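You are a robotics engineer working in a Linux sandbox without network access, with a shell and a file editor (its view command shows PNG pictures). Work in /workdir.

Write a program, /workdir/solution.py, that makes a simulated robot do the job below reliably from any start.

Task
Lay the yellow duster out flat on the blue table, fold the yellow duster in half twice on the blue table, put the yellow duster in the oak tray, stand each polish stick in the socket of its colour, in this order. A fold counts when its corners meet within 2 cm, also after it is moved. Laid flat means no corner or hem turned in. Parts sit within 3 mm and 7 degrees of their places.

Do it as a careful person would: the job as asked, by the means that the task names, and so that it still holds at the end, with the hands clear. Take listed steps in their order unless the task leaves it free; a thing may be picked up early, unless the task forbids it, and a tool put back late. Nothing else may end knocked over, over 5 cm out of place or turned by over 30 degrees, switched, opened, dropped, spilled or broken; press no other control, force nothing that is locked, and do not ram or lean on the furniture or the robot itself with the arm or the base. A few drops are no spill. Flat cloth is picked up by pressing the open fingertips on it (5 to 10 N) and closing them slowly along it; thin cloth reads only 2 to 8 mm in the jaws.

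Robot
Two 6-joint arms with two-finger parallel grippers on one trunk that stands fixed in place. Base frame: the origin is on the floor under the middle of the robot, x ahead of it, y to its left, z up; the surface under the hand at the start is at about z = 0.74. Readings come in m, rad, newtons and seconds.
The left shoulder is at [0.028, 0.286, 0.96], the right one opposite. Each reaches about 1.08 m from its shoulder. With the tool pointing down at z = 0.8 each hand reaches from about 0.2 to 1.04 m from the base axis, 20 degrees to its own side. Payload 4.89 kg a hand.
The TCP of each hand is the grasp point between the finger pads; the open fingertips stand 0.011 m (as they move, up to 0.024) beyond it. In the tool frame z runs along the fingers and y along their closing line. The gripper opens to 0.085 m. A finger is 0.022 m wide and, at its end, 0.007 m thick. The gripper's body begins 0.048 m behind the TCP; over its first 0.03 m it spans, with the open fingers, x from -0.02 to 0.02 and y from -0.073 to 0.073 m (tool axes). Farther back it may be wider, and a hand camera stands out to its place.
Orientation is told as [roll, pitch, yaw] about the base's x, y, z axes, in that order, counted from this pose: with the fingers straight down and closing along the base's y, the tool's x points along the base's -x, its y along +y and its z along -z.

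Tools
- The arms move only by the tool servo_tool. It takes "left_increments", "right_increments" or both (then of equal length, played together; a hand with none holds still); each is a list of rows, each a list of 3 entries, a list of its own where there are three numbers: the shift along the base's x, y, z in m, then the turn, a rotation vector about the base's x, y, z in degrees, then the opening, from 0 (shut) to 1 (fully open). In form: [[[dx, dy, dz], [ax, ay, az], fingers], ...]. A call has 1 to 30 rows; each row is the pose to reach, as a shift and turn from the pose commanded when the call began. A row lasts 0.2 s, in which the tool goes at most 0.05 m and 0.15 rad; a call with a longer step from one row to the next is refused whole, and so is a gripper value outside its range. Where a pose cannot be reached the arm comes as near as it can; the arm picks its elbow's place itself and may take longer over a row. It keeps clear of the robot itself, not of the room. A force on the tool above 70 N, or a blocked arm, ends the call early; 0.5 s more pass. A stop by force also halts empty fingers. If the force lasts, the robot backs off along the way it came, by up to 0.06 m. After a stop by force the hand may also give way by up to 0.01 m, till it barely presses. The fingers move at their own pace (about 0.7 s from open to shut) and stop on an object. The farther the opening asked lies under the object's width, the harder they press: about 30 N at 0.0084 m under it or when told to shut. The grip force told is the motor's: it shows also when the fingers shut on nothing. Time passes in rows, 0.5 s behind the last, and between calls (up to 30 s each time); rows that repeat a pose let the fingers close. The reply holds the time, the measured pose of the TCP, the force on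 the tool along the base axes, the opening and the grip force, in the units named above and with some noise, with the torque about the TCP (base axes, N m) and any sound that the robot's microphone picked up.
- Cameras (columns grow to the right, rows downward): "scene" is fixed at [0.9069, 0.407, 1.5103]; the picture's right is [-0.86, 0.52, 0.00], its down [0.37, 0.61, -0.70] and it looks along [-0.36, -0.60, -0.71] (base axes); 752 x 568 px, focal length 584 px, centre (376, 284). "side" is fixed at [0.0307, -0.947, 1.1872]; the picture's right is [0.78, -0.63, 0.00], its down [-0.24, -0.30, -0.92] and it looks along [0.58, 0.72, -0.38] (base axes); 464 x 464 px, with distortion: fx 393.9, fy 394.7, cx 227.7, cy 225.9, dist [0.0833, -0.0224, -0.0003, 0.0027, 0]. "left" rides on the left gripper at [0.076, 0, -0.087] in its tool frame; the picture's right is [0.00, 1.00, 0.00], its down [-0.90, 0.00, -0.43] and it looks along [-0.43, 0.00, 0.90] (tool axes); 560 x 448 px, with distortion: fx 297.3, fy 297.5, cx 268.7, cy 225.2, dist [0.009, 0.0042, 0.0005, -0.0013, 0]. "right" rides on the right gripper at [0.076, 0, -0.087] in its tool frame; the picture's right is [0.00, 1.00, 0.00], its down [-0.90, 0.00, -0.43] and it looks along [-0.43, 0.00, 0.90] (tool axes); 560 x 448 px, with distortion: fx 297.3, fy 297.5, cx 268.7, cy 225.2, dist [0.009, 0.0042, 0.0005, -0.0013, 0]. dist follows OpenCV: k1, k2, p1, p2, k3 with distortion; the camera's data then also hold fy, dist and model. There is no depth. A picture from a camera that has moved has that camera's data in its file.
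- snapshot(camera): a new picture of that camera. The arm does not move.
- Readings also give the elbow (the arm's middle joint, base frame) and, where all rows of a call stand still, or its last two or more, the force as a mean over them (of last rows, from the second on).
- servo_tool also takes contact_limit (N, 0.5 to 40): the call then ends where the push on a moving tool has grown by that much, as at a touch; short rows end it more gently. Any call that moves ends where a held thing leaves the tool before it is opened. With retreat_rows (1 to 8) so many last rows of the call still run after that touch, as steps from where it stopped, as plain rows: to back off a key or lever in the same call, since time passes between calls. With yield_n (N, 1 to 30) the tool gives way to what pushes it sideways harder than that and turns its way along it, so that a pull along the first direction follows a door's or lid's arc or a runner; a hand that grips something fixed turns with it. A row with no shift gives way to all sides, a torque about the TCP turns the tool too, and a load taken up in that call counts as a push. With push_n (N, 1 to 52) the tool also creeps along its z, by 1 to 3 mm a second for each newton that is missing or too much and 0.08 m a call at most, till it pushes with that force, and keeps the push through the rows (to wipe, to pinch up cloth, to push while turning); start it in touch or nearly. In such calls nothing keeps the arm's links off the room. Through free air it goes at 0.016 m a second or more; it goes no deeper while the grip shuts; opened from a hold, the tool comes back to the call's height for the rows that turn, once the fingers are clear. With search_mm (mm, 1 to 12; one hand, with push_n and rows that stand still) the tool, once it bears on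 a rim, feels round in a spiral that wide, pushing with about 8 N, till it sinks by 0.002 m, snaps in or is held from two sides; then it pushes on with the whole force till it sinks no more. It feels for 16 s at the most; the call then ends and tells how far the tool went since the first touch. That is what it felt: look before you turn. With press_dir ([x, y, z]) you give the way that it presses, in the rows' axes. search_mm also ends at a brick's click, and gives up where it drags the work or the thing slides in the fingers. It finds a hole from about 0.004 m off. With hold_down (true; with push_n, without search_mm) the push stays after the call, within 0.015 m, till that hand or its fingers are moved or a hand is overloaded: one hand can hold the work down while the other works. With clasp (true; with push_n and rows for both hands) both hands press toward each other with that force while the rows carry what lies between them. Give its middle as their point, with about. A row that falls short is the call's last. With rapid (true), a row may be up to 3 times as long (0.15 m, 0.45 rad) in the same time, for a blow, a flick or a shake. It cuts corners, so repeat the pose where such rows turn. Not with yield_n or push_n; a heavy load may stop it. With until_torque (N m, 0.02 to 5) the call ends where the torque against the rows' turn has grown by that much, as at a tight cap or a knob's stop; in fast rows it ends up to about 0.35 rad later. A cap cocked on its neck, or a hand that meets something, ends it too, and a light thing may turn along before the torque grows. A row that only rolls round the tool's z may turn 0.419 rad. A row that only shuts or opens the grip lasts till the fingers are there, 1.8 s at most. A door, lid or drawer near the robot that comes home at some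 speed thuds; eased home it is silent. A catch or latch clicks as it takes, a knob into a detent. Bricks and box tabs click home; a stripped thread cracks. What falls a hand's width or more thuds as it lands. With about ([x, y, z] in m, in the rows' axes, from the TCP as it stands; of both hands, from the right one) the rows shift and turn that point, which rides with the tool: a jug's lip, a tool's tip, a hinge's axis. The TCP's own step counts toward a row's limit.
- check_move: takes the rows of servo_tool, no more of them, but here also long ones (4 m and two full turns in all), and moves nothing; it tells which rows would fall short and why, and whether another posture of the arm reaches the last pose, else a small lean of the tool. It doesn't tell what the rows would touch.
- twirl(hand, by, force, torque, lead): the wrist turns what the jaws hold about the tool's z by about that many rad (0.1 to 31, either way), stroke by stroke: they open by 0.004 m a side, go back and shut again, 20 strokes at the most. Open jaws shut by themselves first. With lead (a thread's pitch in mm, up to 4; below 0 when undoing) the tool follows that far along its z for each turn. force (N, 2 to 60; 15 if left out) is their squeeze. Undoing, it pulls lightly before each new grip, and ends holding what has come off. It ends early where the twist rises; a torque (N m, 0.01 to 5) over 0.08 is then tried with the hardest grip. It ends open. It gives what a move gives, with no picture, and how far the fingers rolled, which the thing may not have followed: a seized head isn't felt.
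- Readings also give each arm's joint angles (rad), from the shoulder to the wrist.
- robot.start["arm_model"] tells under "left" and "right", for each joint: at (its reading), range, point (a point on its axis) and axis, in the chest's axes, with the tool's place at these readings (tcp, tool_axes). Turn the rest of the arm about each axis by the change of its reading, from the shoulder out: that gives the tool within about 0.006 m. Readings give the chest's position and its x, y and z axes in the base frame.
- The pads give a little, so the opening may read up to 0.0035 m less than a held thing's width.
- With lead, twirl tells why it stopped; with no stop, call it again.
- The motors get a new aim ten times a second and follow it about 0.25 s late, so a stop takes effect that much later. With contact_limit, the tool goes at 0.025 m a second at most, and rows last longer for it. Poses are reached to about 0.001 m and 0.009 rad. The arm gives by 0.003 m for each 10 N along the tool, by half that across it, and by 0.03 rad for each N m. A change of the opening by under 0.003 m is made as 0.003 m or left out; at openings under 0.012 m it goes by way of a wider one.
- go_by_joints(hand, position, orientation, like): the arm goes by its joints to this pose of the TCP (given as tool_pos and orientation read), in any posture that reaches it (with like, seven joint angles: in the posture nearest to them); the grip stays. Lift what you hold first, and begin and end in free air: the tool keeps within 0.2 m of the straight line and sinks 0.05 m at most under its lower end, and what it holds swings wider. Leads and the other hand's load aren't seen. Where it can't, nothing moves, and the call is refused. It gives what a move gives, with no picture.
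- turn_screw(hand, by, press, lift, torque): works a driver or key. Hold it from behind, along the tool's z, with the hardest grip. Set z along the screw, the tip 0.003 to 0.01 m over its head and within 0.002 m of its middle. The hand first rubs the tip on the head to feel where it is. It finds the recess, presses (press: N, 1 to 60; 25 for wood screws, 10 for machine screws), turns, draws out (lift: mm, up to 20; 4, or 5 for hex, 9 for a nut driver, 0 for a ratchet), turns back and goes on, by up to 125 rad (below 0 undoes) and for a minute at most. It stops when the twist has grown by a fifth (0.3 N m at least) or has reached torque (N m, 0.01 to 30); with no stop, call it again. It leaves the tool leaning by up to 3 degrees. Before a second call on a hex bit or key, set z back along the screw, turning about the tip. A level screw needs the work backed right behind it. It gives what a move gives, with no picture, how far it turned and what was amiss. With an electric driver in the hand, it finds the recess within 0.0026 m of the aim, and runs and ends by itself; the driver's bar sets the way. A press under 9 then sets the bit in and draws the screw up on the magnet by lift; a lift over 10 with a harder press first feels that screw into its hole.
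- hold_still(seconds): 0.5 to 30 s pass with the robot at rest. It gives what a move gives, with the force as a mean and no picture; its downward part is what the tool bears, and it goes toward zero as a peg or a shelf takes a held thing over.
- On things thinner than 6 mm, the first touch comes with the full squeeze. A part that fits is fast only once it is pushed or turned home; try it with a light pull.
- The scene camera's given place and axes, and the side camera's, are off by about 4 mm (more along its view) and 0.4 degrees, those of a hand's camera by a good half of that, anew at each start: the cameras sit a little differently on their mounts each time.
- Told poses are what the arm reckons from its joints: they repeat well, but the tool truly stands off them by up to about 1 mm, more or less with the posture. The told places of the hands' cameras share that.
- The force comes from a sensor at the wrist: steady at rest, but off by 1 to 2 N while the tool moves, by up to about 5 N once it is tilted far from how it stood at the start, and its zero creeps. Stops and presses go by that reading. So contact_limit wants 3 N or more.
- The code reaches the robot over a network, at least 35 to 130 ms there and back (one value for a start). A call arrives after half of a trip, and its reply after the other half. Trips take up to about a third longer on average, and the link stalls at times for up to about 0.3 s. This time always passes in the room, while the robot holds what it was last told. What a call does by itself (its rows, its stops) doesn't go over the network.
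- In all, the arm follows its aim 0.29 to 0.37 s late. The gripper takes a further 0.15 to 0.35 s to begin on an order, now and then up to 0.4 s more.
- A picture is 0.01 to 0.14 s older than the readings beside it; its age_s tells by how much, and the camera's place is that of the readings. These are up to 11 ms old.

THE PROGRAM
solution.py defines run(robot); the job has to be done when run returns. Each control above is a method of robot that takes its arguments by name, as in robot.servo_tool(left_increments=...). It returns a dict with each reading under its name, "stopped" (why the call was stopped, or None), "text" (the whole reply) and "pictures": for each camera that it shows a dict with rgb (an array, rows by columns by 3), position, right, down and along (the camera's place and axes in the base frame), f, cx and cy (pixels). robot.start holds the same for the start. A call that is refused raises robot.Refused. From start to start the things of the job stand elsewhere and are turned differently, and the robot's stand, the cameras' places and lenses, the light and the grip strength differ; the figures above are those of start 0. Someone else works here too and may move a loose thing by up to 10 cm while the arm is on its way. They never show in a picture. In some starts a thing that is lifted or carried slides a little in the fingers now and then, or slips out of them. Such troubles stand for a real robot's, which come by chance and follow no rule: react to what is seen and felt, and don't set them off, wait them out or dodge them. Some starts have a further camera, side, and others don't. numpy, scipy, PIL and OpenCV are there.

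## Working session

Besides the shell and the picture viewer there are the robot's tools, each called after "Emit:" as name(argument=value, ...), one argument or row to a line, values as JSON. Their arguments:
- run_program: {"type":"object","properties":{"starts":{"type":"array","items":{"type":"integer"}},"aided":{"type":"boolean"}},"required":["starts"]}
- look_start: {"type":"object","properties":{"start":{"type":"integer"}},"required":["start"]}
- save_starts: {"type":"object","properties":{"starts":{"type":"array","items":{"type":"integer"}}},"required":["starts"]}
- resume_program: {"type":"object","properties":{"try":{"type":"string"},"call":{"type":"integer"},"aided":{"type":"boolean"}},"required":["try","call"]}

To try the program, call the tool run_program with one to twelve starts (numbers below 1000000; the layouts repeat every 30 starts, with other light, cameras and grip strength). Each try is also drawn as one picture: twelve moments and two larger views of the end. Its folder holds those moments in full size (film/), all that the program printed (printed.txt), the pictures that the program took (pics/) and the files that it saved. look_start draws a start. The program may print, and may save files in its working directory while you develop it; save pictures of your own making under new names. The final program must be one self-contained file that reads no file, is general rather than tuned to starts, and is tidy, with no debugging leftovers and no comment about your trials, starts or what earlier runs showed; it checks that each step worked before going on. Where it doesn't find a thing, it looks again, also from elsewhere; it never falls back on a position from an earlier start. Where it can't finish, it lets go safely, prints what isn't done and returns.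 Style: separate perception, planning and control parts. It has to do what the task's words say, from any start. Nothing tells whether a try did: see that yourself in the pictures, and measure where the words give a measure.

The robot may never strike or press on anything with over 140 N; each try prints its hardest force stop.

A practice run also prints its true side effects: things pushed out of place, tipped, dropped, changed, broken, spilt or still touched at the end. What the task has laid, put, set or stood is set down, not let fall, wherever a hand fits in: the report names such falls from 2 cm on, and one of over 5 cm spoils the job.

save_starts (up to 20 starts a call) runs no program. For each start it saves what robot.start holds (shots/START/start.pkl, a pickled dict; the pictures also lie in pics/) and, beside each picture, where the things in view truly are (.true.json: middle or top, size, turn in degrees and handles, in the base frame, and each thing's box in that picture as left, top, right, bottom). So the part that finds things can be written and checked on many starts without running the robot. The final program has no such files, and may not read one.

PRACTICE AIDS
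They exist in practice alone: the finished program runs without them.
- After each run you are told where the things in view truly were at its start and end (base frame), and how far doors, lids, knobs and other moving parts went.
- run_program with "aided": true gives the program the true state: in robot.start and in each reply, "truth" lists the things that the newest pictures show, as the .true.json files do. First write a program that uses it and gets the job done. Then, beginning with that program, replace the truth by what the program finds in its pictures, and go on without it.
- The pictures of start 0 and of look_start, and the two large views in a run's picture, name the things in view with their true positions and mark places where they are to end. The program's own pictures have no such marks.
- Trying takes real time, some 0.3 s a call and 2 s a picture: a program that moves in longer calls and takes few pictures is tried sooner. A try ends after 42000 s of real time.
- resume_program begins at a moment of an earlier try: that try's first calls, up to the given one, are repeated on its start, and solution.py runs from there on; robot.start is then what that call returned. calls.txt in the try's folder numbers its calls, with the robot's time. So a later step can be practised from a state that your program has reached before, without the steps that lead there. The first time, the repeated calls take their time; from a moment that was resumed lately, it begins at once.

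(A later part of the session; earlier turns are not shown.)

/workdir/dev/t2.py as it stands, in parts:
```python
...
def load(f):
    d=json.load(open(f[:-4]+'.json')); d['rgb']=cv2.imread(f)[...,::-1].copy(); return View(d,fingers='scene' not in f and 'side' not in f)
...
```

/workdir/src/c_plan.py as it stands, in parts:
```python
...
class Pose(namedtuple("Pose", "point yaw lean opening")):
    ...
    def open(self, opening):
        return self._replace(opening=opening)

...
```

```bash
cd /workdir && cat src/e_job.py src/z_dev.py dev/entry.py dev/build.py
```

```text
# ---------------------------------------------------------------------------------------------
# The job
# ---------------------------------------------------------------------------------------------

PINCH_OPENING, PINCH_PUSH = 0.046, 7            # takes the top layer
DEEP_OPENING, DEEP_PUSH = 0.06, 10              # takes both layers of the folded duster


class Scene:
    """Finds the things with the cameras and keeps where they were last seen."""

    def __init__(self, arms):
        self.arms = arms
        self.sticks, self.stand, self.cloth = {}, None, None
        first = [View(picture, fingers=camera in HANDS) for camera, picture in arms.robot.start["pictures"].items()]
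        self.table = find_table(first)
        if self.table is None:
            self.table = box(np.array([0.7, 0.0]), AHEAD, 0.7, 1.4)
        views = [self.look(place, 0.5) for place in survey_places(self.table)]
        self.table = find_table(views + first)
        if self.table is None:
            raise Trouble("the blue table was not found")
        self.stand = self.seek("stand", lambda view: find_stand(view, self.table), None, 0.28, views)
        self.tray = self.seek("tray", lambda view: find_tray(view, self.table), None, 0.42, views)
        self.note_sticks(views)
        for colour in COLOURS:
            if colour not in self.sticks:
                self.locate_stick(colour)
        self.cloth = self.seek("duster", self.cloth_in, None, 0.45, views)
        log("table", self.table[[0, 2]], "tray", self.tray, "stand", self.stand.place, self.sticks)  #dbg

    def look(self, place, distance, hand=None, yaw=None):
        """A hand camera's view of a place on the table."""
        hand = hand or nearer_hand(place)
        if yaw is None:
            pose = best_look_pose(hand, place, distance, self.arms.pose(hand).yaw)
        else:
            pose = look_pose(hand, place, distance, yaw)[0]
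        self.arms.travel({hand: pose})
        return self.arms.view(hand)

    def hints(self, find, last_place, views):
        """Places worth a close look: the last one, those in the given views, then those from a new search."""
        def new_views():
            yield from views
            yield self.arms.view("scene")
            for shift, distance in (((0, 0), 0.5), ((0.05, 0.14), 0.4), ((-0.05, -0.14), 0.4)):
                for place in survey_places(self.table):
                    yield self.look(place + shift, distance)

        if last_place is not None:
            yield last_place
        for view in new_views():
            if thing := find(view):
                yield thing.place

    def seek(self, name, find, last_place, distance, views=(), hand=None):
        """A thing as seen from close by and in the middle of the picture."""
        for place in self.hints(find, last_place, views):
            for attempt in range(3):
                self.last_view = self.look(place, distance + 0.05 * attempt, hand)
                thing = find(self.last_view)
                if thing is None:
                    break
                if getattr(thing, "whole", True) and norm(thing.place - place) < 0.2 * distance or attempt == 2:
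                    return thing
                place = thing.place
        raise Trouble(f"the {name} was not found")

    def measure(self, hand, find, place, distance):
        """A thing seen twice, with the hand turned half round between, which shows the camera's error and removes it."""
        pan = shoulder_pan(hand, look_pose(hand, place, distance, 0)[0])
        views = [self.look(place, distance, hand, pan + yaw) for yaw in (-np.pi / 2, np.pi / 2)]
        things = [find(view) for view in views]
        if all(things) and all(getattr(thing, "whole", True) for thing in things):
            offset = camera_offset(views, [thing.place for thing in things])
            log("camera offset", hand, offset * 1000)  #dbg
            if norm(offset) < 0.008:
                self.arms.camera_offset[hand] += offset
                views[1].origin += offset @ views[1].axes[:2]
                return find(views[1])
        return None

    def cloth_in(self, view, height=0.003):
        return find_cloth(view, self.table, self.tray, height)

    def note_sticks(self, views):
        for colour in COLOURS:
            seen = [(norm(view.slant(stick.place)) + 3 * (1 - stick.fit), stick) for view in views
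                    if (stick := find_stick(view, colour, self.table, self.stand)) and stick.fit > 0.72]
            if seen:
                self.sticks[colour] = min(seen, key=lambda entry: entry[0])[1]

    def locate_stick(self, colour, hand=None):
        last = self.sticks[colour].place if colour in self.sticks else None
        stick = self.seek(colour + " stick", lambda view: find_stick(view, colour, self.table, self.stand), last, 0.25,
                          hand=hand)
        self.note_sticks([self.last_view])
        self.sticks[colour] = stick
        log("stick", colour, stick, truth_of(colour + " polish stick"))  #dbg
        return stick

    def locate_cloth(self, expected=None, distance=0.5, height=0.003, hand=None):
        last = self.cloth.place if expected is None else expected
        self.cloth = self.seek("duster", lambda view: self.cloth_in(view, height), last, distance, hand=hand)
        self.note_sticks([self.last_view])
        log_cloth(self.cloth)  #dbg
        return self.cloth

    def locate_tray(self, hand):
        self.tray = self.seek("tray", lambda view: find_tray(view, self.table), self.tray.place, 0.42, hand=hand)
        return self.tray

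    def obstacles(self):
        return [self.tray.border(), self.stand.border()]

    def things_but(self, colour):
        """Points along the borders of everything on the table except one stick."""
        borders = self.obstacles() + [stick.place + STICK_RADIUS * RIM[::5] for other, stick in self.sticks.items()
                                      if other != colour]
        points = [np.linspace(a, b, int(norm(b - a) / 0.01) + 2)
                  for border in borders for a, b in zip(border, np.roll(border, -1, 0))]
        return np.vstack(points + [self.cloth.points[::4]])


class StickWork:
    """Moves the sticks aside and stands them in their sockets."""

    def __init__(self, arms, scene):
        self.arms, self.scene = arms, scene

    def grasp(self, hand, pose):
        """Shuts the fingers on a stick; False if there was none."""
        self.arms.travel({hand: pose.moved(rise=0.035)})
        if self.arms.move({hand: [pose]}, contact_limit=4):
            self.arms.rise([hand])
            return False
        self.arms.set_jaws([hand], 0)
        log("grasp", hand, self.arms.width(hand), self.arms.squeeze(hand))  #dbg
        if not self.arms.holds_stick(hand):
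            self.arms.let_go([hand], STICK_OPENING)
        return self.arms.holds_stick(hand)

    def carry(self, hand, way):
        """False, with the hand open and raised, if the stick is lost on the way."""
        self.arms.move({hand: [pose.open(0) for pose in way]}, 0.15)
        if not self.arms.holds_stick(hand):
            self.arms.let_go([hand], STICK_OPENING)
        return self.arms.holds_stick(hand)

    def set_down(self, hand, pose):
        self.arms.move({hand: [pose.open(0).moved(rise=-0.008)]}, contact_limit=4)
        log("set down", (self.arms.pose(hand).point - pose.point) * 1000)  #dbg
        self.arms.let_go([hand], STICK_OPENING)

    def set_upright(self, colour, stick, places):
        things = self.scene.things_but(colour)
        for hand, pose, tilt in plan_righting(stick, things):
            if goal := plan_set_down(hand, places, pose.yaw, tilt, things):
                place, standing = goal
                turned = stick_pose(stick.place, pose.yaw, tilt).moved(rise=0.07)
                way = [pose.moved(rise=0.09), turned, standing.moved(rise=0.07), standing.moved(rise=0.015)]
                if self.grasp(hand, pose) and self.carry(hand, way):
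                    self.set_down(hand, standing)
                    self.scene.sticks[colour] = Stick(place, None, 1.0)
                return
        raise Trouble(f"the {colour} stick lies out of reach")

    def bring(self, colour, is_good, keep_out, cost):
        """Stands a stick on a place that is_good accepts, by way of the other hand if need be; returns it as last seen."""
        for _ in range(8):
            last = self.scene.sticks[colour].place
            stick = self.scene.locate_stick(colour, self.best_hand(last, cost))
            if stick.axis is None and is_good(stick.place):
                return stick
            things = self.scene.things_but(colour)
            free = free_places(self.scene.table, things, [self.scene.stand.border(0.085), self.scene.tray.border()])
            good = sorted((p for p in free if is_good(p) and clear_of(p, keep_out, 0)),
                          key=lambda p: norm(p - stick.place) + cost(p))
            between = sorted((p for p in free if all(reaches_upright(hand, p) for hand in HANDS)),
                             key=lambda p: norm(p - stick.place))
            if stick.axis is not None:
                self.set_upright(colour, stick, between + good)
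            elif not (self.shift(colour, stick, good, things) or self.shift(colour, stick, between, things)):
                raise Trouble(f"the {colour} stick is out of reach")
        raise Trouble(f"the {colour} stick could not be moved")

    @staticmethod
    def best_hand(place, cost):
        return nearer_hand(place)

    def shift(self, colour, stick, places, things):
        """Carries an upright stick to the first of the places that a hand can bring it to; False if none can."""
        plans = []
        for hand in HANDS:
            if grasp := plan_stick_grasp(hand, stick.place, things, 0):
                effort, yaw, tilt = grasp
                if goal := plan_set_down(hand, places, yaw, tilt, things):
                    rank = next(k for k, place in enumerate(places) if place is goal[0])
                    plans.append((effort + rank / len(places), hand, stick_pose(stick.place, yaw, tilt), *goal))
        if not plans:
            return False
        _, hand, pose, place, standing = min(plans, key=lambda plan: plan[0])
        rise = carrying_height(stick.place, place, things)
        log("shift", colour, hand, pose, place, rise)  #dbg
        way = [pose.moved(rise=rise), standing.moved(rise=rise), standing.moved(rise=min(rise, 0.015))]
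        if self.grasp(hand, pose) and self.carry(hand, way):
            self.set_down(hand, standing)
            self.scene.sticks[colour] = Stick(place, None, 1.0)
        return True

    def inserting_hand(self, colour):
        socket = self.scene.stand.sockets[colour]
        return max(HANDS, key=lambda hand: reach_to_spare(hand, stick_pose(socket, 0, 0).moved(rise=0.09)))

    def clear_away(self, lane):
        """Moves every stick out of the lane and away from the duster."""
        def clearance(place):
            return min(-depth_in(lane.border(0.05), place), -depth_in(self.scene.cloth.points, place) - 0.09)

        moved = False
        for _ in range(2 * len(COLOURS)):
            in_the_way = [colour for colour, stick in self.scene.sticks.items() if clearance(stick.place) < 0]
            if not in_the_way:
                return moved
            colour = max(in_the_way, key=lambda c: self.scene.sticks[c].place[1])
            hand, moved = self.inserting_hand(colour), True
            self.bring(colour, lambda place: clearance(place) >= 0, [lane.border(0.075)],
                       lambda place: 0.3 * (not reaches_upright(hand, place)) + 5 * max(0, 0.025 - clearance(place)))
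        raise Trouble("the sticks could not be moved out of the duster's way")

    def insert(self, colour):
        """Stands a stick in its socket and sees that it does."""
        hand, scene = self.inserting_hand(colour), self.scene
        for _ in range(4):
            stick = self.bring(colour, lambda place: reaches_upright(hand, place), [],
                               lambda place: 5 * max(0, 0.03 - reach_to_spare(hand, stick_pose(place, 0, 0).moved(rise=0.09))))
            if nearer_hand(stick.place) != hand:
                stick = scene.locate_stick(colour, hand)
            yaw = min((heading(scene.stand.along * sign) for sign in (1, -1)), key=lambda y: abs(y - SIDE[hand] * -0.3))
            grasp = plan_stick_grasp(hand, stick.place, scene.things_but(colour), yaw, most_tilt=0)
            if stick.axis is not None or not grasp or not self.grasp(hand, stick_pose(stick.place, grasp[1], 0)):
                continue
            if self.push_home(hand, colour, yaw):
                view = scene.look(scene.stand.sockets[colour], 0.25, hand, yaw)
                log("inserted", colour, truth_of(colour + " polish stick"), scene.stand.sockets[colour])  #dbg
                if stick_stands_in(view, colour, scene.stand.sockets[colour]):
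                    del scene.sticks[colour]
                    return
        raise Trouble(f"the {colour} stick is not in its socket")

    def push_home(self, hand, colour, yaw):
        arms, stand = self.arms, self.scene.stand
        way = [arms.pose(hand).moved(rise=0.08)]
        for _ in range(3):
            socket = stand.sockets[colour]
            looking = stick_pose(socket + toward(yaw) * CAMERA_PLACE[0], yaw, 0).moved(rise=0.085)
            if not self.carry(hand, way + [looking]):
                return False
            way, seen = [], find_socket(arms.view(hand), colour, self.scene.table)
            log("socket", colour, seen and (seen.place - socket) * 1000, seen and seen.fit)  #dbg
            if seen is None or norm(seen.place - socket) < 0.003:
                break
            stand.sockets[colour] = seen.place
        seated = stick_pose(stand.sockets[colour], yaw, 0, opening=0).moved(rise=SOCKET_FLOOR)
        if not self.carry(hand, [seated.moved(rise=0.077), seated.moved(rise=0.03)]):
            return False
        arms.move({hand: [seated.moved(rise=-0.006)]}, contact_limit=4)
        log("touch", (arms.pose(hand).point - seated.point) * 1000, arms.state[hand + "_ft_force"])  #dbg
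        if arms.pose(hand).point[2] > seated.point[2] + 0.004:
            arms.play({hand: [arms.pose(hand)] * 10}, push_n=10, search_mm=5)
            log("search", (arms.pose(hand).point - seated.point) * 1000, arms.state["text"][:300])  #dbg
        arms.let_go([hand], 0.038)
        return True

    def insert_all(self):
        scene = self.scene
        for hand in {self.inserting_hand(colour) for colour in COLOURS}:
            def find(view):
                return find_stand(view, scene.table)
            scene.stand = scene.seek("stand", find, scene.stand.place, 0.28, hand=hand)
            scene.stand = scene.measure(hand, find, scene.stand.place, 0.24) or scene.stand
            log("stand", scene.stand, truth_of("polish stick stand"))  #dbg
        while scene.sticks:
            self.insert(min(scene.sticks, key=lambda colour: norm(scene.sticks[colour].place - scene.stand.place)))


class ClothWork:
    """Lays the duster out, folds it and puts it away."""

    def __init__(self, arms, scene, sticks):
        self.arms, self.scene, self.sticks = arms, scene, sticks
        self.lane = plan_lane(scene.table, scene.tray, scene.stand)
        self.last_held = []
        log(self.lane)  #dbg

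    def take(self, holds, poses, push):
        """Pinches the cloth at all holds; if one hand gets none, all let go again."""
        if self.arms.touch_down(poses) and len(self.arms.pinch(holds, push)) == len(holds):
            return True
        self.arms.let_go(list(holds), PINCH_OPENING)
        return False

    def follow(self, track, spread, yaws, speed):
        """Carries the cloth along a track of places and heights, the hands at their offsets from it."""
        ways = {hand: [reaching(hand, Pose(above(place + spread[hand], height), yaws[hand], NO_LEAN, 0))
                       for place, height in track] for hand in yaws}
        return self.arms.carry_cloth(ways, speed)

    def swing_round(self, hands, place, height, angle, yaws):
        """Lifts the cloth, then brings it over a place while the line between the hands turns by an angle."""
        start = {hand: self.arms.pose(hand) for hand in hands}
        middle = np.mean([pose.point[:2] for pose in start.values()], 0)
        ways = {hand: [] for hand in hands}
        for hand, share in product(hands, (0, 1 / 3, 2 / 3, 1)):
            offset = turn(UP, angle * share) @ flat(start[hand].point[:2] - middle)
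            pose = Pose(above(middle + (place - middle) * share, height) + offset,
                        start[hand].yaw + (yaws[hand] - start[hand].yaw) * share, NO_LEAN, 0)
            ways[hand].append(reaching(hand, pose))
        return self.arms.carry_cloth(ways, 0.15)

    def hand_line(self):
        return (self.arms.pose("left").point - self.arms.pose("right").point)[:2]

    def hang_and_lay(self, lift):
        """Lifts the duster till it hangs free, draws it taut between the hands, and lays it down along the lane."""
        arms, lane = self.arms, self.lane
        if not arms.touch_down(lift.poses):
            arms.rise(HANDS)
            return None
        hands = arms.pinch(lift.holds, PINCH_PUSH)
        if len(hands) < len(lift.holds):
            arms.let_go(list(lift.holds), PINCH_OPENING)
            self.last_held = [hold.place for hand, hold in lift.holds.items() if hand not in hands]
            return None
        start, end = (lane.near, lane.far) if lift.way > 0 else (lane.far, lane.near + 0.04)
        height, angle = 0.44, 0.0
        yaws = {hand: 0.0 for hand in hands}
        if len(hands) == 2:
            height, angle = 0.36, wrap(np.pi / 2 - heading(self.hand_line()))
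        self.swing_round(hands, lane.at(start), height, angle, yaws)
        half = 0.0
        if len(hands) == 2:
            log("span before", norm(self.hand_line()))  #dbg
            if all(arms.holds_cloth(hand) for hand in hands):
                arms.move({hand: [reaching(hand, Pose(above(lane.at(start, 0.19 * SIDE[hand]), height), 0, NO_LEAN, 0))]
                           for hand in hands}, contact_limit=3.5)
            half = norm(self.hand_line()) / 2 - 0.007
            log("span", norm(self.hand_line()), [(arms.width(h), arms.state[h + "_ft_force"]) for h in hands]); peek(arms, "scene")  #dbg
        spread = {hand: LEFTWARD * SIDE[hand] * half for hand in hands}
        self.follow(laying_track(lane.at(start), AHEAD * lift.way, hang_profile(height, abs(end - start))), spread, yaws, 0.13)
        outward = {hand: LEFTWARD * SIDE[hand] * (half > 0) for hand in hands}
        self.follow([(lane.at(end), 0.005)], {hand: spread[hand] - 0.008 * outward[hand] for hand in hands}, yaws, 0.1)
        down = {hand: arms.pose(hand) for hand in hands}
        arms.play({hand: [down[hand].moved(outward[hand] * 0.68 * w).open(w) for w in np.linspace(0.014, PINCH_OPENING, 6)]
                   for hand in hands})
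        arms.rise(hands)
        self.last_held = [pose.point[:2] for pose in down.values()]
        return lane.at(end - lift.way * 0.14)

    def lay_flat(self):
        scene, expected, best, stalled = self.scene, None, 0.0, 0
        for _ in range(7):
            outline = scene.locate_cloth(expected)
            if self.sticks.clear_away(self.lane):
                outline = scene.locate_cloth()
            if lies_flat(outline):
                return
            stalled = 0 if outline.cover > best + 0.04 or outline.cover > 0.7 else stalled + 1
            best = max(best, outline.cover)
            options = (outline, self.last_held, scene.table, scene.obstacles(), PINCH_OPENING)
            lifts = [] if stalled > 1 else list(two_hand_lifts(*options))[:6]
            lift = next((lift for lift in lifts + list(one_hand_lifts(*options)) if self.arms.fits(lift.poses)), None)
            if lift is None:
                raise Trouble("the duster is out of reach")
            if len(lift.holds) == 1:
                best, stalled = 0.0, 0
            log_lift(lift)  #dbg
            expected = self.hang_and_lay(lift)
        raise Trouble("the duster could not be laid flat")

    def measured(self, distance, height=0.003):
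        scene = self.scene
        return scene.measure(nearer_hand(scene.cloth.place), lambda view: scene.cloth_in(view, height),
                             scene.cloth.place, distance) or scene.cloth

    def fold_once(self):
        """Pinches the crease with both hands, so that the halves hang side by side, and lays them down."""
        outline = self.measured(0.45)
        log_cloth(outline)  #dbg
        plan = next((plan for plan in first_fold_holds(outline, PINCH_OPENING) if self.arms.fits(plan[1])), None)
        if plan is None or not self.take(*plan, PINCH_PUSH):
            return False
        peek(self.arms, "left"); peek(self.arms, "right")  #dbg
        goal = self.lane.at(self.lane.near + 0.22)
        direction = AHEAD * np.copysign(1, goal[0] - outline.place[0])
        track = laying_track(goal - direction * 0.14, direction, FOLD_PROFILE)
        line = self.hand_line()
        angle = wrap(np.pi / 2 - heading(line))
        yaws = {hand: self.arms.pose(hand).yaw + angle for hand in HANDS}
        self.swing_round(HANDS, *track[0], angle, yaws)
        self.follow(track[1:], {hand: LEFTWARD * SIDE[hand] * norm(line) / 2 for hand in HANDS}, yaws, 0.08)
        self.arms.let_go(HANDS)
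        return is_folded(self.scene.locate_cloth(goal, 0.4, 0.005), 1)

    def fold_again(self):
        """Pinches the middle of the strip and lays it down with the new crease toward the tray."""
        outline = self.measured(0.36, 0.005)
        log_cloth(outline)  #dbg
        hand, hold = nearer_hand(outline.place), Hold(outline.place, outline.along, np.zeros(2))
        pose = press_pose(hand, hold, DEEP_OPENING, 0)
        if pose is None or not self.take({hand: hold}, {hand: pose}, DEEP_PUSH):
            return False
        peek(self.arms, hand)  #dbg
        self.crease_side = LEFTWARD * np.sign(self.scene.tray.place[1] - self.lane.middle)
        goal = self.lane.at(self.lane.near + 0.2) + self.crease_side * 0.03
        track = laying_track(goal - self.crease_side * 0.14, self.crease_side, FOLD_PROFILE)
        yaws = {hand: pose.yaw - wrap(pose.yaw, np.pi)}
        self.swing_round([hand], *track[0], 0, yaws)
        self.follow(track[1:], {hand: np.zeros(2)}, yaws, 0.08)
        self.arms.let_go([hand])
        return is_folded(self.scene.locate_cloth(goal, 0.3, 0.008), 2)

    def put_in_tray(self):
        """Takes the folded duster by its second crease and draws it into the tray over the rim."""
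        scene = self.scene
        hand = min(HANDS, key=lambda h: max(norm(p - SHOULDER[h][:2]) for p in (scene.cloth.place, scene.tray.place)))
        tray = scene.locate_tray(hand)
        outline = scene.locate_cloth(None, 0.3, 0.012, hand)
        outward, direction = (max((toward(heading(along) + k * np.pi / 2) for k in range(4)), key=self.crease_side.dot)
                              for along in (outline.along, tray.along))
        hold = Hold(outline.edge_point(outline.place, outward) - outward * 0.008, outward, -outward)
        pose = press_pose(hand, hold, 0.04, 0)
        if pose is None or not self.take({hand: hold}, {hand: pose}, 5):
            return False
        track = laying_track(tray.place, direction, TRAY_PROFILE)
        yaws = {hand: pose.yaw + wrap(heading(direction) - heading(outward))}
        if self.swing_round([hand], *track[0], 0, yaws):
            self.follow(track[1:], {hand: np.zeros(2)}, yaws, 0.08)
        self.arms.let_go([hand])
        outline = scene.locate_cloth(tray.place, 0.35, 0.012, hand)
        return is_folded(outline, 2) and all(depth_in(tray.border(), point) > 0.003 for point in outline.points)

    def finish(self):
        for _ in range(1):
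            self.lay_flat()
            if self.fold_once() and self.fold_again() and self.put_in_tray():
                return
        raise Trouble("the duster is not folded and in the tray")


def run(robot):
    arms = Arms(robot)
    try:
        scene = Scene(arms)
        sticks = StickWork(arms, scene)
        ClothWork(arms, scene, sticks).finish()
        sticks.insert_all()
        print("Done: the duster is folded and in the tray, and the sticks stand in their sockets.")
    except (Trouble, robot.Refused) as trouble:
        print(f"Not finished: {trouble}.")
    arms.travel({})


# ===================== dev harness =====================
import os, sys, time, json, traceback
_LOG = open("log.txt", "a") if "runs" in os.getcwd() else sys.stdout
_S = {"t": 0, "truth": [], "n": 0, "t0": time.time()}
def _r(x):
    if isinstance(x, (np.ndarray, float, np.floating)): return np.round(x, 3).tolist()
    if isinstance(x, dict): return {k: _r(v) for k, v in x.items()}
    if isinstance(x, (list, tuple)): return [_r(v) for v in x]
    return x
def log(*a): print("[%5.1f|%4d|%d]" % (_S["t"], time.time() - _S["t0"], _S.get("calls", 0)), *[_r(x) for x in a], file=_LOG, flush=True)
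def truth_of(name):
    t = next((t for t in _S["truth"] or [] if t["name"] == name), None)
    return t and (t["centre"], t.get("tilt"))
def peek(arms, cam): arms.robot.snapshot(camera=cam)
def _cloth(): return next((t for t in _S["truth"] or [] if t["name"] == "yellow duster"), None)
def log_cloth(o):
    c = _cloth(); k = o.corners(); p = np.array([x.place for x in k])
    log("CLOTH pic%d cover %.2f rect %d x %d fill %.2f whole %d" % (_S["n"], o.cover, o.length * 1e3, o.width * 1e3, o.area / o.length / o.width, o.whole),
        "sides", np.int32(norm(p - np.roll(p, 1, 0)) * 1e3), "diag", np.int32(norm(p[:2] - p[2:]) * 1e3), "blunt", np.int32([x.bluntness * 1e3 for x in k]), "ang", np.int32([np.degrees(x.angle) for x in k]))
    if c:
        oc = np.array(c["own_corners"]); D = norm(oc[:, None] - oc[None])
        log("   true open %.2f top %d" % (c["lies_open"], (c["top_z"] - .74) * 1e3), "gaps", np.int32(D[np.triu_indices(4, 1)] * 1e3), "z", np.int32((oc[:, 2] - .74) * 1e3))
    _S["outline"] = o; _draw()
def _draw(lift=None):
    o = _S["outline"]; v = View(_S["pic"]); g = Grid(o.place, 0.24, 0.001)
    px = np.float32(v.project(np.dstack([g.places, np.full(g.places.shape[:2], TABLE_Z + .003)])))
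    im = cv2.remap(_S["pic"]["rgb"], px[..., 0], px[..., 1], cv2.INTER_LINEAR)[..., ::-1].copy()
    u = lambda p: tuple(int(x) for x in ((np.array(p[:2]) - g.start) / g.step)[::-1])
    for t in o.tips: cv2.putText(im, "%d" % (t.merit * 9.99), u(t.place - unit(t.sides[0] + t.sides[1]) * .012), 0, .5, (0, 0, 0), 1)
    if _cloth():
        for i, k in enumerate(_cloth()["own_corners"]): cv2.circle(im, u(k), 3 + int((k[2] - .74) * 300), (0, 0, 255), 1 if k[2] > .745 else -1)
    for h in (lift.holds.values() if lift else []):
        for s in (1, -1): c = h.place + h.closing * s * .0265; cv2.line(im, u(c + across(h.closing) * .011), u(c - across(h.closing) * .011), (255, 0, 0), 4)
    cv2.imwrite("c%03d.jpg" % _S["n"], im)
def log_lift(lift): log("LIFT", lift.way, {h: (p.point[:2], p.yaw, norm(p.lean)) for h, p in lift.poses.items()}); _draw(lift)
class _Robot:
    def __init__(s, robot):
        s._r = robot; s.Refused = robot.Refused; s.start = dict(robot.start)
        if "left_tool_pos" not in s.start: s.start.update(robot.hold_still(seconds=0.5))
        if len(s.start.get("pictures") or {}) < 3: s.start["pictures"] = {"scene": robot.snapshot(camera="scene")["pictures"]["scene"]}
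    def __getattr__(s, name):
        def call(**kw):
            r = getattr(s._r, name)(**kw); _S["t"] = r.get("t", _S["t"]); _S["calls"] = _S.get("calls", 0) + 1
            if name == "snapshot":
                _S["n"] += 1; _S["truth"] = r.get("truth"); _S["pic"] = p = r["pictures"][kw["camera"]]
                d = {k: (v.tolist() if isinstance(v, np.ndarray) else v) for k, v in p.items() if k != "rgb"}; d["truth"] = _S["truth"]
                f = "p%03d_%s" % (_S["n"], kw["camera"]); cv2.imwrite(f + ".png", p["rgb"][..., ::-1]); json.dump(d, open(f + ".json", "w"))
            return r
        return call
def run(robot):
    sys.path.insert(0, "/workdir/dev"); ns = dict(globals())
    try:
        exec(open("/workdir/dev/entry.py").read(), ns); ns["entry"](_Robot(robot))
    except Exception: log(traceback.format_exc()[-900:])
    log("END")
def entry(robot):
    arms = Arms(robot)
    scene = Scene(arms); sticks = StickWork(arms, scene)
    try: ClothWork(arms, scene, sticks).finish(); log("CLOTH DONE")
    except Trouble as t: log("TROUBLE", str(t))
    sticks.insert_all(); log("STICKS DONE"); arms.travel({})
import sys,glob
dev=sys.argv[1]=='dev'; out=''
for f in sorted(glob.glob('/workdir/src/*.py')):
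    if f.endswith('z_dev.py') and not dev: continue
    out+=''.join(l for l in open(f) if dev or not l.rstrip().endswith('#dbg'))
open('/workdir/solution.py','w').write(out); compile(out,'solution.py','exec'); print(len(out.splitlines()),'lines')
```

```bash
cd /workdir && cat dev/t2.py; python3 - <<'E'
import json
for s in (0,2):
    t=json.load(open(f'shots/{s}/pics/'+sorted(__import__("os").listdir(f'shots/{s}/pics'))[-1])) if False else None
import glob
print(sorted(glob.glob('shots/2/*'))+sorted(glob.glob('shots/2/pics/*')))
for f in sorted(glob.glob('shots/2/**/*.true.json',recursive=True)):
    print(f,[t['name'] for t in json.load(open(f))] if isinstance(json.load(open(f)),list) else json.load(open(f)).keys())
E
nproc
```

```text
import sys,glob,json,pickle,time; sys.path.insert(0,'/workdir')
from solution import *
from solution import _r
def load(f):
    d=json.load(open(f[:-4]+'.json')); d['rgb']=cv2.imread(f)[...,::-1].copy(); return View(d,fingers='scene' not in f and 'side' not in f)
if __name__=='__main__':
  for n in range(0,40,1):
    vs=[load(f) for f in glob.glob('shots/%d/pics/*.png'%n)]; table=find_table(vs); TT={}
    for f in glob.glob('shots/%d/pics/*.true.json'%n): TT.update({t['name']:t for t in json.load(open(f))['things']})
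    tb=np.array(TT['blue table']['top'][:2]); st=[s for v in vs if (s:=find_stand(v,table))]
    tray=Tray(np.array(TT['oak tray']['centre'][:2]),toward(np.radians(TT['oak tray']['yaw']))); stand=Stand(tb+[-.01,-.29],LEFTWARD,{})
    print(n,_r(tb),np.int32((table[[0,2]]-tb).ravel()*1e3),[np.int32((s.place-TT['polish stick stand']['centre'][:2])*1e3).tolist() for s in st],_r(plan_lane(table,tray,stand)))
['shots/2/pics', 'shots/2/start.pkl', 'shots/2/pics/000_left.json', 'shots/2/pics/000_left.png', 'shots/2/pics/000_left.true.json', 'shots/2/pics/000_right.json', 'shots/2/pics/000_right.png', 'shots/2/pics/000_right.true.json', 'shots/2/pics/000_scene.json', 'shots/2/pics/000_scene.png', 'shots/2/pics/000_scene.true.json', 'shots/2/pics/000_side.json', 'shots/2/pics/000_side.png', 'shots/2/pics/000_side.true.json']
shots/2/pics/000_left.true.json dict_keys(['time_s', 'things'])
shots/2/pics/000_right.true.json dict_keys(['time_s', 'things'])
shots/2/pics/000_scene.true.json dict_keys(['time_s', 'things'])
shots/2/pics/000_side.true.json dict_keys(['time_s', 'things'])
2
```

Emit:
run_program(
  starts=[0,1,3,4,5,6],
  aided=true,
)

```text
start 0: the program ran to its end; ended at 559 s after 273 calls; force stops 0; side effects: none; picture: runs/024_start0/film.png
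truly, at the start (base frame, m): yellow duster middle [0.487, -0.053, 0.76], its own corners [[0.517, 0.044, 0.742], [0.574, -0.115, 0.741], [0.405, -0.068, 0.77], [0.454, 0.042, 0.741]], 35% lying open; blue table top [0.698, -0.255, 0.74], turned -90.0 degrees; duster tray top [0.517, -0.584, 0.745], turned -97.0 degrees; red polish stick middle [0.795, 0.106, 0.77], turned 141.0 degrees; white polish stick middle [0.885, -0.003, 0.77], turned 74.0 degrees; green polish stick middle [0.699, 0.087, 0.77], turned -125.0 degrees; blue polish stick middle [0.632, 0.179, 0.77], turned -30.0 degrees; polish stick stand middle [0.688, -0.545, 0.754], turned -90.0 degrees; oak tray middle [0.517, -0.584, 0.754], turned -97.0 degrees
truly, at the end (base frame, m): yellow duster middle [0.569, -0.093, 0.743], its own corners [[0.423, -0.215, 0.741], [0.433, 0.025, 0.741], [0.708, 0.059, 0.742], [0.675, -0.196, 0.741]], 88% lying open; blue table top [0.698, -0.255, 0.74], turned -90.0 degrees; duster tray top [0.517, -0.584, 0.745], turned -97.0 degrees; red polish stick middle [0.686, -0.432, 0.77], turned 145.0 degrees; white polish stick middle [0.688, -0.521, 0.778], turned 75.0 degrees; green polish stick middle [0.687, -0.57, 0.778], turned -123.0 degrees; blue polish stick middle [0.688, -0.617, 0.778], turned -30.0 degrees; oak tray middle [0.517, -0.584, 0.754], turned -97.0 degrees; polish stick stand middle [0.688, -0.546, 0.754], turned -90.0 degrees; lantern plinth middle [0.618, -1.04, 0.808], turned -90.0 degrees
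truly, parts that move: door lever turns from 0 (shut) to 40 (open) degrees: -0 at the start, -0 to -0 on the way, -0 at the end

start 1: the program ran to its end; ended at 536 s after 263 calls; force stops 0; side effects: none; picture: runs/024_start1/film.png
truly, at the start (base frame, m): yellow duster middle [0.486, 0.227, 0.758], its own corners [[0.535, 0.279, 0.741], [0.533, 0.14, 0.741], [0.447, 0.232, 0.782], [0.448, 0.306, 0.741]], 35% lying open; blue table top [0.648, -0.055, 0.74], turned -90.0 degrees; duster tray top [0.464, -0.326, 0.745], turned -95.0 degrees; red polish stick middle [0.619, 0.07, 0.77], turned -119.0 degrees; white polish stick middle [0.634, 0.364, 0.77], turned -109.0 degrees; green polish stick middle [0.709, 0.196, 0.77], turned -141.0 degrees; blue polish stick middle [0.727, 0.38, 0.77], turned 157.0 degrees; oak tray middle [0.464, -0.326, 0.754], turned -95.0 degrees; polish stick stand middle [0.638, -0.345, 0.754], turned -90.0 degrees
truly, at the end (base frame, m): yellow duster middle [0.735, 0.028, 0.744], its own corners [[0.81, 0.15, 0.741], [0.806, -0.088, 0.741], [0.609, -0.121, 0.746], [0.6, 0.169, 0.743]], 79% lying open; blue table top [0.648, -0.055, 0.74], turned -90.0 degrees; duster tray top [0.464, -0.326, 0.745], turned -95.0 degrees; red polish stick middle [0.631, -0.268, 0.778], turned -118.0 degrees; white polish stick middle [0.633, -0.316, 0.778], turned -108.0 degrees; green polish stick middle [0.635, -0.364, 0.778], turned -140.0 degrees; blue polish stick middle [0.638, -0.412, 0.778], turned 157.0 degrees; oak tray middle [0.464, -0.326, 0.754], turned -95.0 degrees

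start 3: the program ran to its end; ended at 529 s after 258 calls; force stops 0; side effects: none; picture: runs/024_start3/film.png
truly, at the start (base frame, m): yellow duster middle [0.432, 0.181, 0.759], its own corners [[0.487, 0.233, 0.741], [0.461, 0.085, 0.741], [0.419, 0.15, 0.766], [0.421, 0.258, 0.751]], 30% lying open; blue table top [0.648, -0.055, 0.74], turned -90.0 degrees; duster tray top [0.452, -0.393, 0.745], turned -81.0 degrees; red polish stick middle [0.74, 0.219, 0.77], turned -138.0 degrees; white polish stick middle [0.717, 0.046, 0.77], turned 5.0 degrees; green polish stick middle [0.536, 0.004, 0.77], turned 135.0 degrees; blue polish stick middle [0.681, 0.404, 0.77], turned 15.0 degrees; polish stick stand middle [0.638, -0.345, 0.754], turned -90.0 degrees; oak tray middle [0.452, -0.393, 0.754], turned -81.0 degrees
truly, at the end (base frame, m): yellow duster middle [0.503, 0.003, 0.745], its own corners [[0.354, -0.11, 0.745], [0.367, 0.047, 0.741], [0.652, 0.113, 0.741], [0.636, -0.133, 0.747]], 77% lying open; blue table top [0.648, -0.055, 0.74], turned -90.0 degrees; duster tray top [0.452, -0.393, 0.745], turned -81.0 degrees; red polish stick middle [0.638, -0.273, 0.778], turned -143.0 degrees; white polish stick middle [0.638, -0.321, 0.778], turned 5.0 degrees; green polish stick middle [0.638, -0.369, 0.778], turned 146.0 degrees; blue polish stick middle [0.638, -0.417, 0.778], turned 14.0 degrees; oak tray middle [0.452, -0.393, 0.754], turned -81.0 degrees; polish stick stand middle [0.638, -0.345, 0.754], turned -90.0 degrees

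start 4: the program ran to its end; ended at 425 s after 227 calls; force stops 1, the hardest at 92 N; side effects: none; picture: runs/024_start4/film.png
truly, at the start (base frame, m): yellow duster middle [0.487, 0.126, 0.759], its own corners [[0.518, 0.198, 0.741], [0.55, 0.06, 0.741], [0.439, 0.122, 0.789], [0.442, 0.207, 0.741]], 31% lying open; blue table top [0.698, -0.155, 0.74], turned -90.0 degrees; duster tray top [0.5, -0.491, 0.745], turned -81.0 degrees; red polish stick middle [0.719, -0.041, 0.77], turned -43.0 degrees; white polish stick middle [0.745, 0.277, 0.77], turned -23.0 degrees; green polish stick middle [0.696, 0.098, 0.77], turned -79.0 degrees; blue polish stick middle [0.638, 0.259, 0.77], turned 176.0 degrees; polish stick stand middle [0.688, -0.445, 0.754], turned -90.0 degrees; oak tray middle [0.5, -0.491, 0.754], turned -81.0 degrees
truly, at the end (base frame, m): yellow duster middle [0.48, 0.001, 0.752], its own corners [[0.519, 0.109, 0.741], [0.574, -0.117, 0.751], [0.392, -0.066, 0.76], [0.47, 0.087, 0.741]], 43% lying open; blue table top [0.698, -0.155, 0.74], turned -90.0 degrees; duster tray top [0.5, -0.491, 0.745], turned -81.0 degrees; red polish stick middle [0.688, -0.372, 0.778], turned -42.0 degrees; white polish stick middle [0.688, -0.421, 0.778], turned -23.0 degrees; green polish stick middle [0.688, -0.469, 0.778], turned -79.0 degrees; blue polish stick middle [0.688, -0.517, 0.778], turned 174.0 degrees; oak tray middle [0.5, -0.491, 0.754], turned -81.0 degrees; polish stick stand middle [0.688, -0.445, 0.754], turned -90.0 degrees

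start 5: the program ran to its end; ended at 650 s after 316 calls; force stops 0; side effects: none; picture: runs/024_start5/film.png
truly, at the start (base frame, m): yellow duster middle [0.537, 0.13, 0.758], its own corners [[0.579, 0.188, 0.741], [0.606, 0.058, 0.741], [0.482, 0.131, 0.776], [0.515, 0.191, 0.741]], 34% lying open; blue table top [0.748, -0.155, 0.74], turned -90.0 degrees; duster tray top [0.555, -0.433, 0.745], turned -83.0 degrees; red polish stick middle [0.665, -0.054, 0.77], turned -151.0 degrees; white polish stick middle [0.772, 0.211, 0.77], turned 158.0 degrees; green polish stick middle [0.854, 0.129, 0.77], turned -165.0 degrees; blue polish stick middle [0.743, 0.005, 0.77], turned -5.0 degrees; oak tray middle [0.555, -0.433, 0.754], turned -83.0 degrees; polish stick stand middle [0.738, -0.445, 0.754], turned -90.0 degrees
truly, at the end (base frame, m): yellow duster middle [0.586, 0.019, 0.744], its own corners [[0.696, 0.187, 0.742], [0.721, -0.067, 0.741], [0.461, -0.131, 0.742], [0.444, 0.113, 0.741]], 89% lying open; blue table top [0.748, -0.155, 0.74], turned -90.0 degrees; duster tray top [0.555, -0.433, 0.745], turned -83.0 degrees; red polish stick middle [0.739, -0.373, 0.778], turned 166.0 degrees; white polish stick middle [0.737, -0.421, 0.778], turned 163.0 degrees; green polish stick middle [0.738, -0.47, 0.778], turned -169.0 degrees; blue polish stick middle [0.738, -0.517, 0.778], turned -8.0 degrees; oak tray middle [0.555, -0.433, 0.754], turned -83.0 degrees

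start 6: the program ran to its end; ended at 499 s after 242 calls; force stops 0; side effects: none; picture: runs/024_start6/film.png
truly, at the start (base frame, m): yellow duster middle [0.568, 0.044, 0.756], its own corners [[0.621, 0.098, 0.741], [0.632, -0.036, 0.741], [0.514, 0.046, 0.778], [0.523, 0.112, 0.741]], 36% lying open; blue table top [0.748, -0.255, 0.74], turned -90.0 degrees; duster tray top [0.546, -0.588, 0.745], turned -83.0 degrees; red polish stick middle [0.815, 0.075, 0.77], turned 67.0 degrees; white polish stick middle [0.733, -0.109, 0.77], turned 145.0 degrees; green polish stick middle [0.815, 0.162, 0.77], turned -101.0 degrees; blue polish stick middle [0.854, -0.148, 0.77], turned -138.0 degrees; oak tray middle [0.546, -0.588, 0.754], turned -83.0 degrees; polish stick stand middle [0.738, -0.545, 0.754], turned -90.0 degrees
truly, at the end (base frame, m): yellow duster middle [0.604, -0.068, 0.745], its own corners [[0.734, 0.021, 0.741], [0.753, -0.196, 0.743], [0.463, -0.196, 0.741], [0.474, 0.015, 0.747]], 82% lying open; blue table top [0.748, -0.255, 0.74], turned -90.0 degrees; duster tray top [0.546, -0.588, 0.745], turned -83.0 degrees; red polish stick middle [0.739, -0.472, 0.778], turned 67.0 degrees; white polish stick middle [0.739, -0.521, 0.778], turned 145.0 degrees; green polish stick middle [0.739, -0.569, 0.778], turned -100.0 degrees; blue polish stick middle [0.738, -0.616, 0.778], turned -139.0 degrees; oak tray middle [0.546, -0.588, 0.754], turned -83.0 degrees
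```

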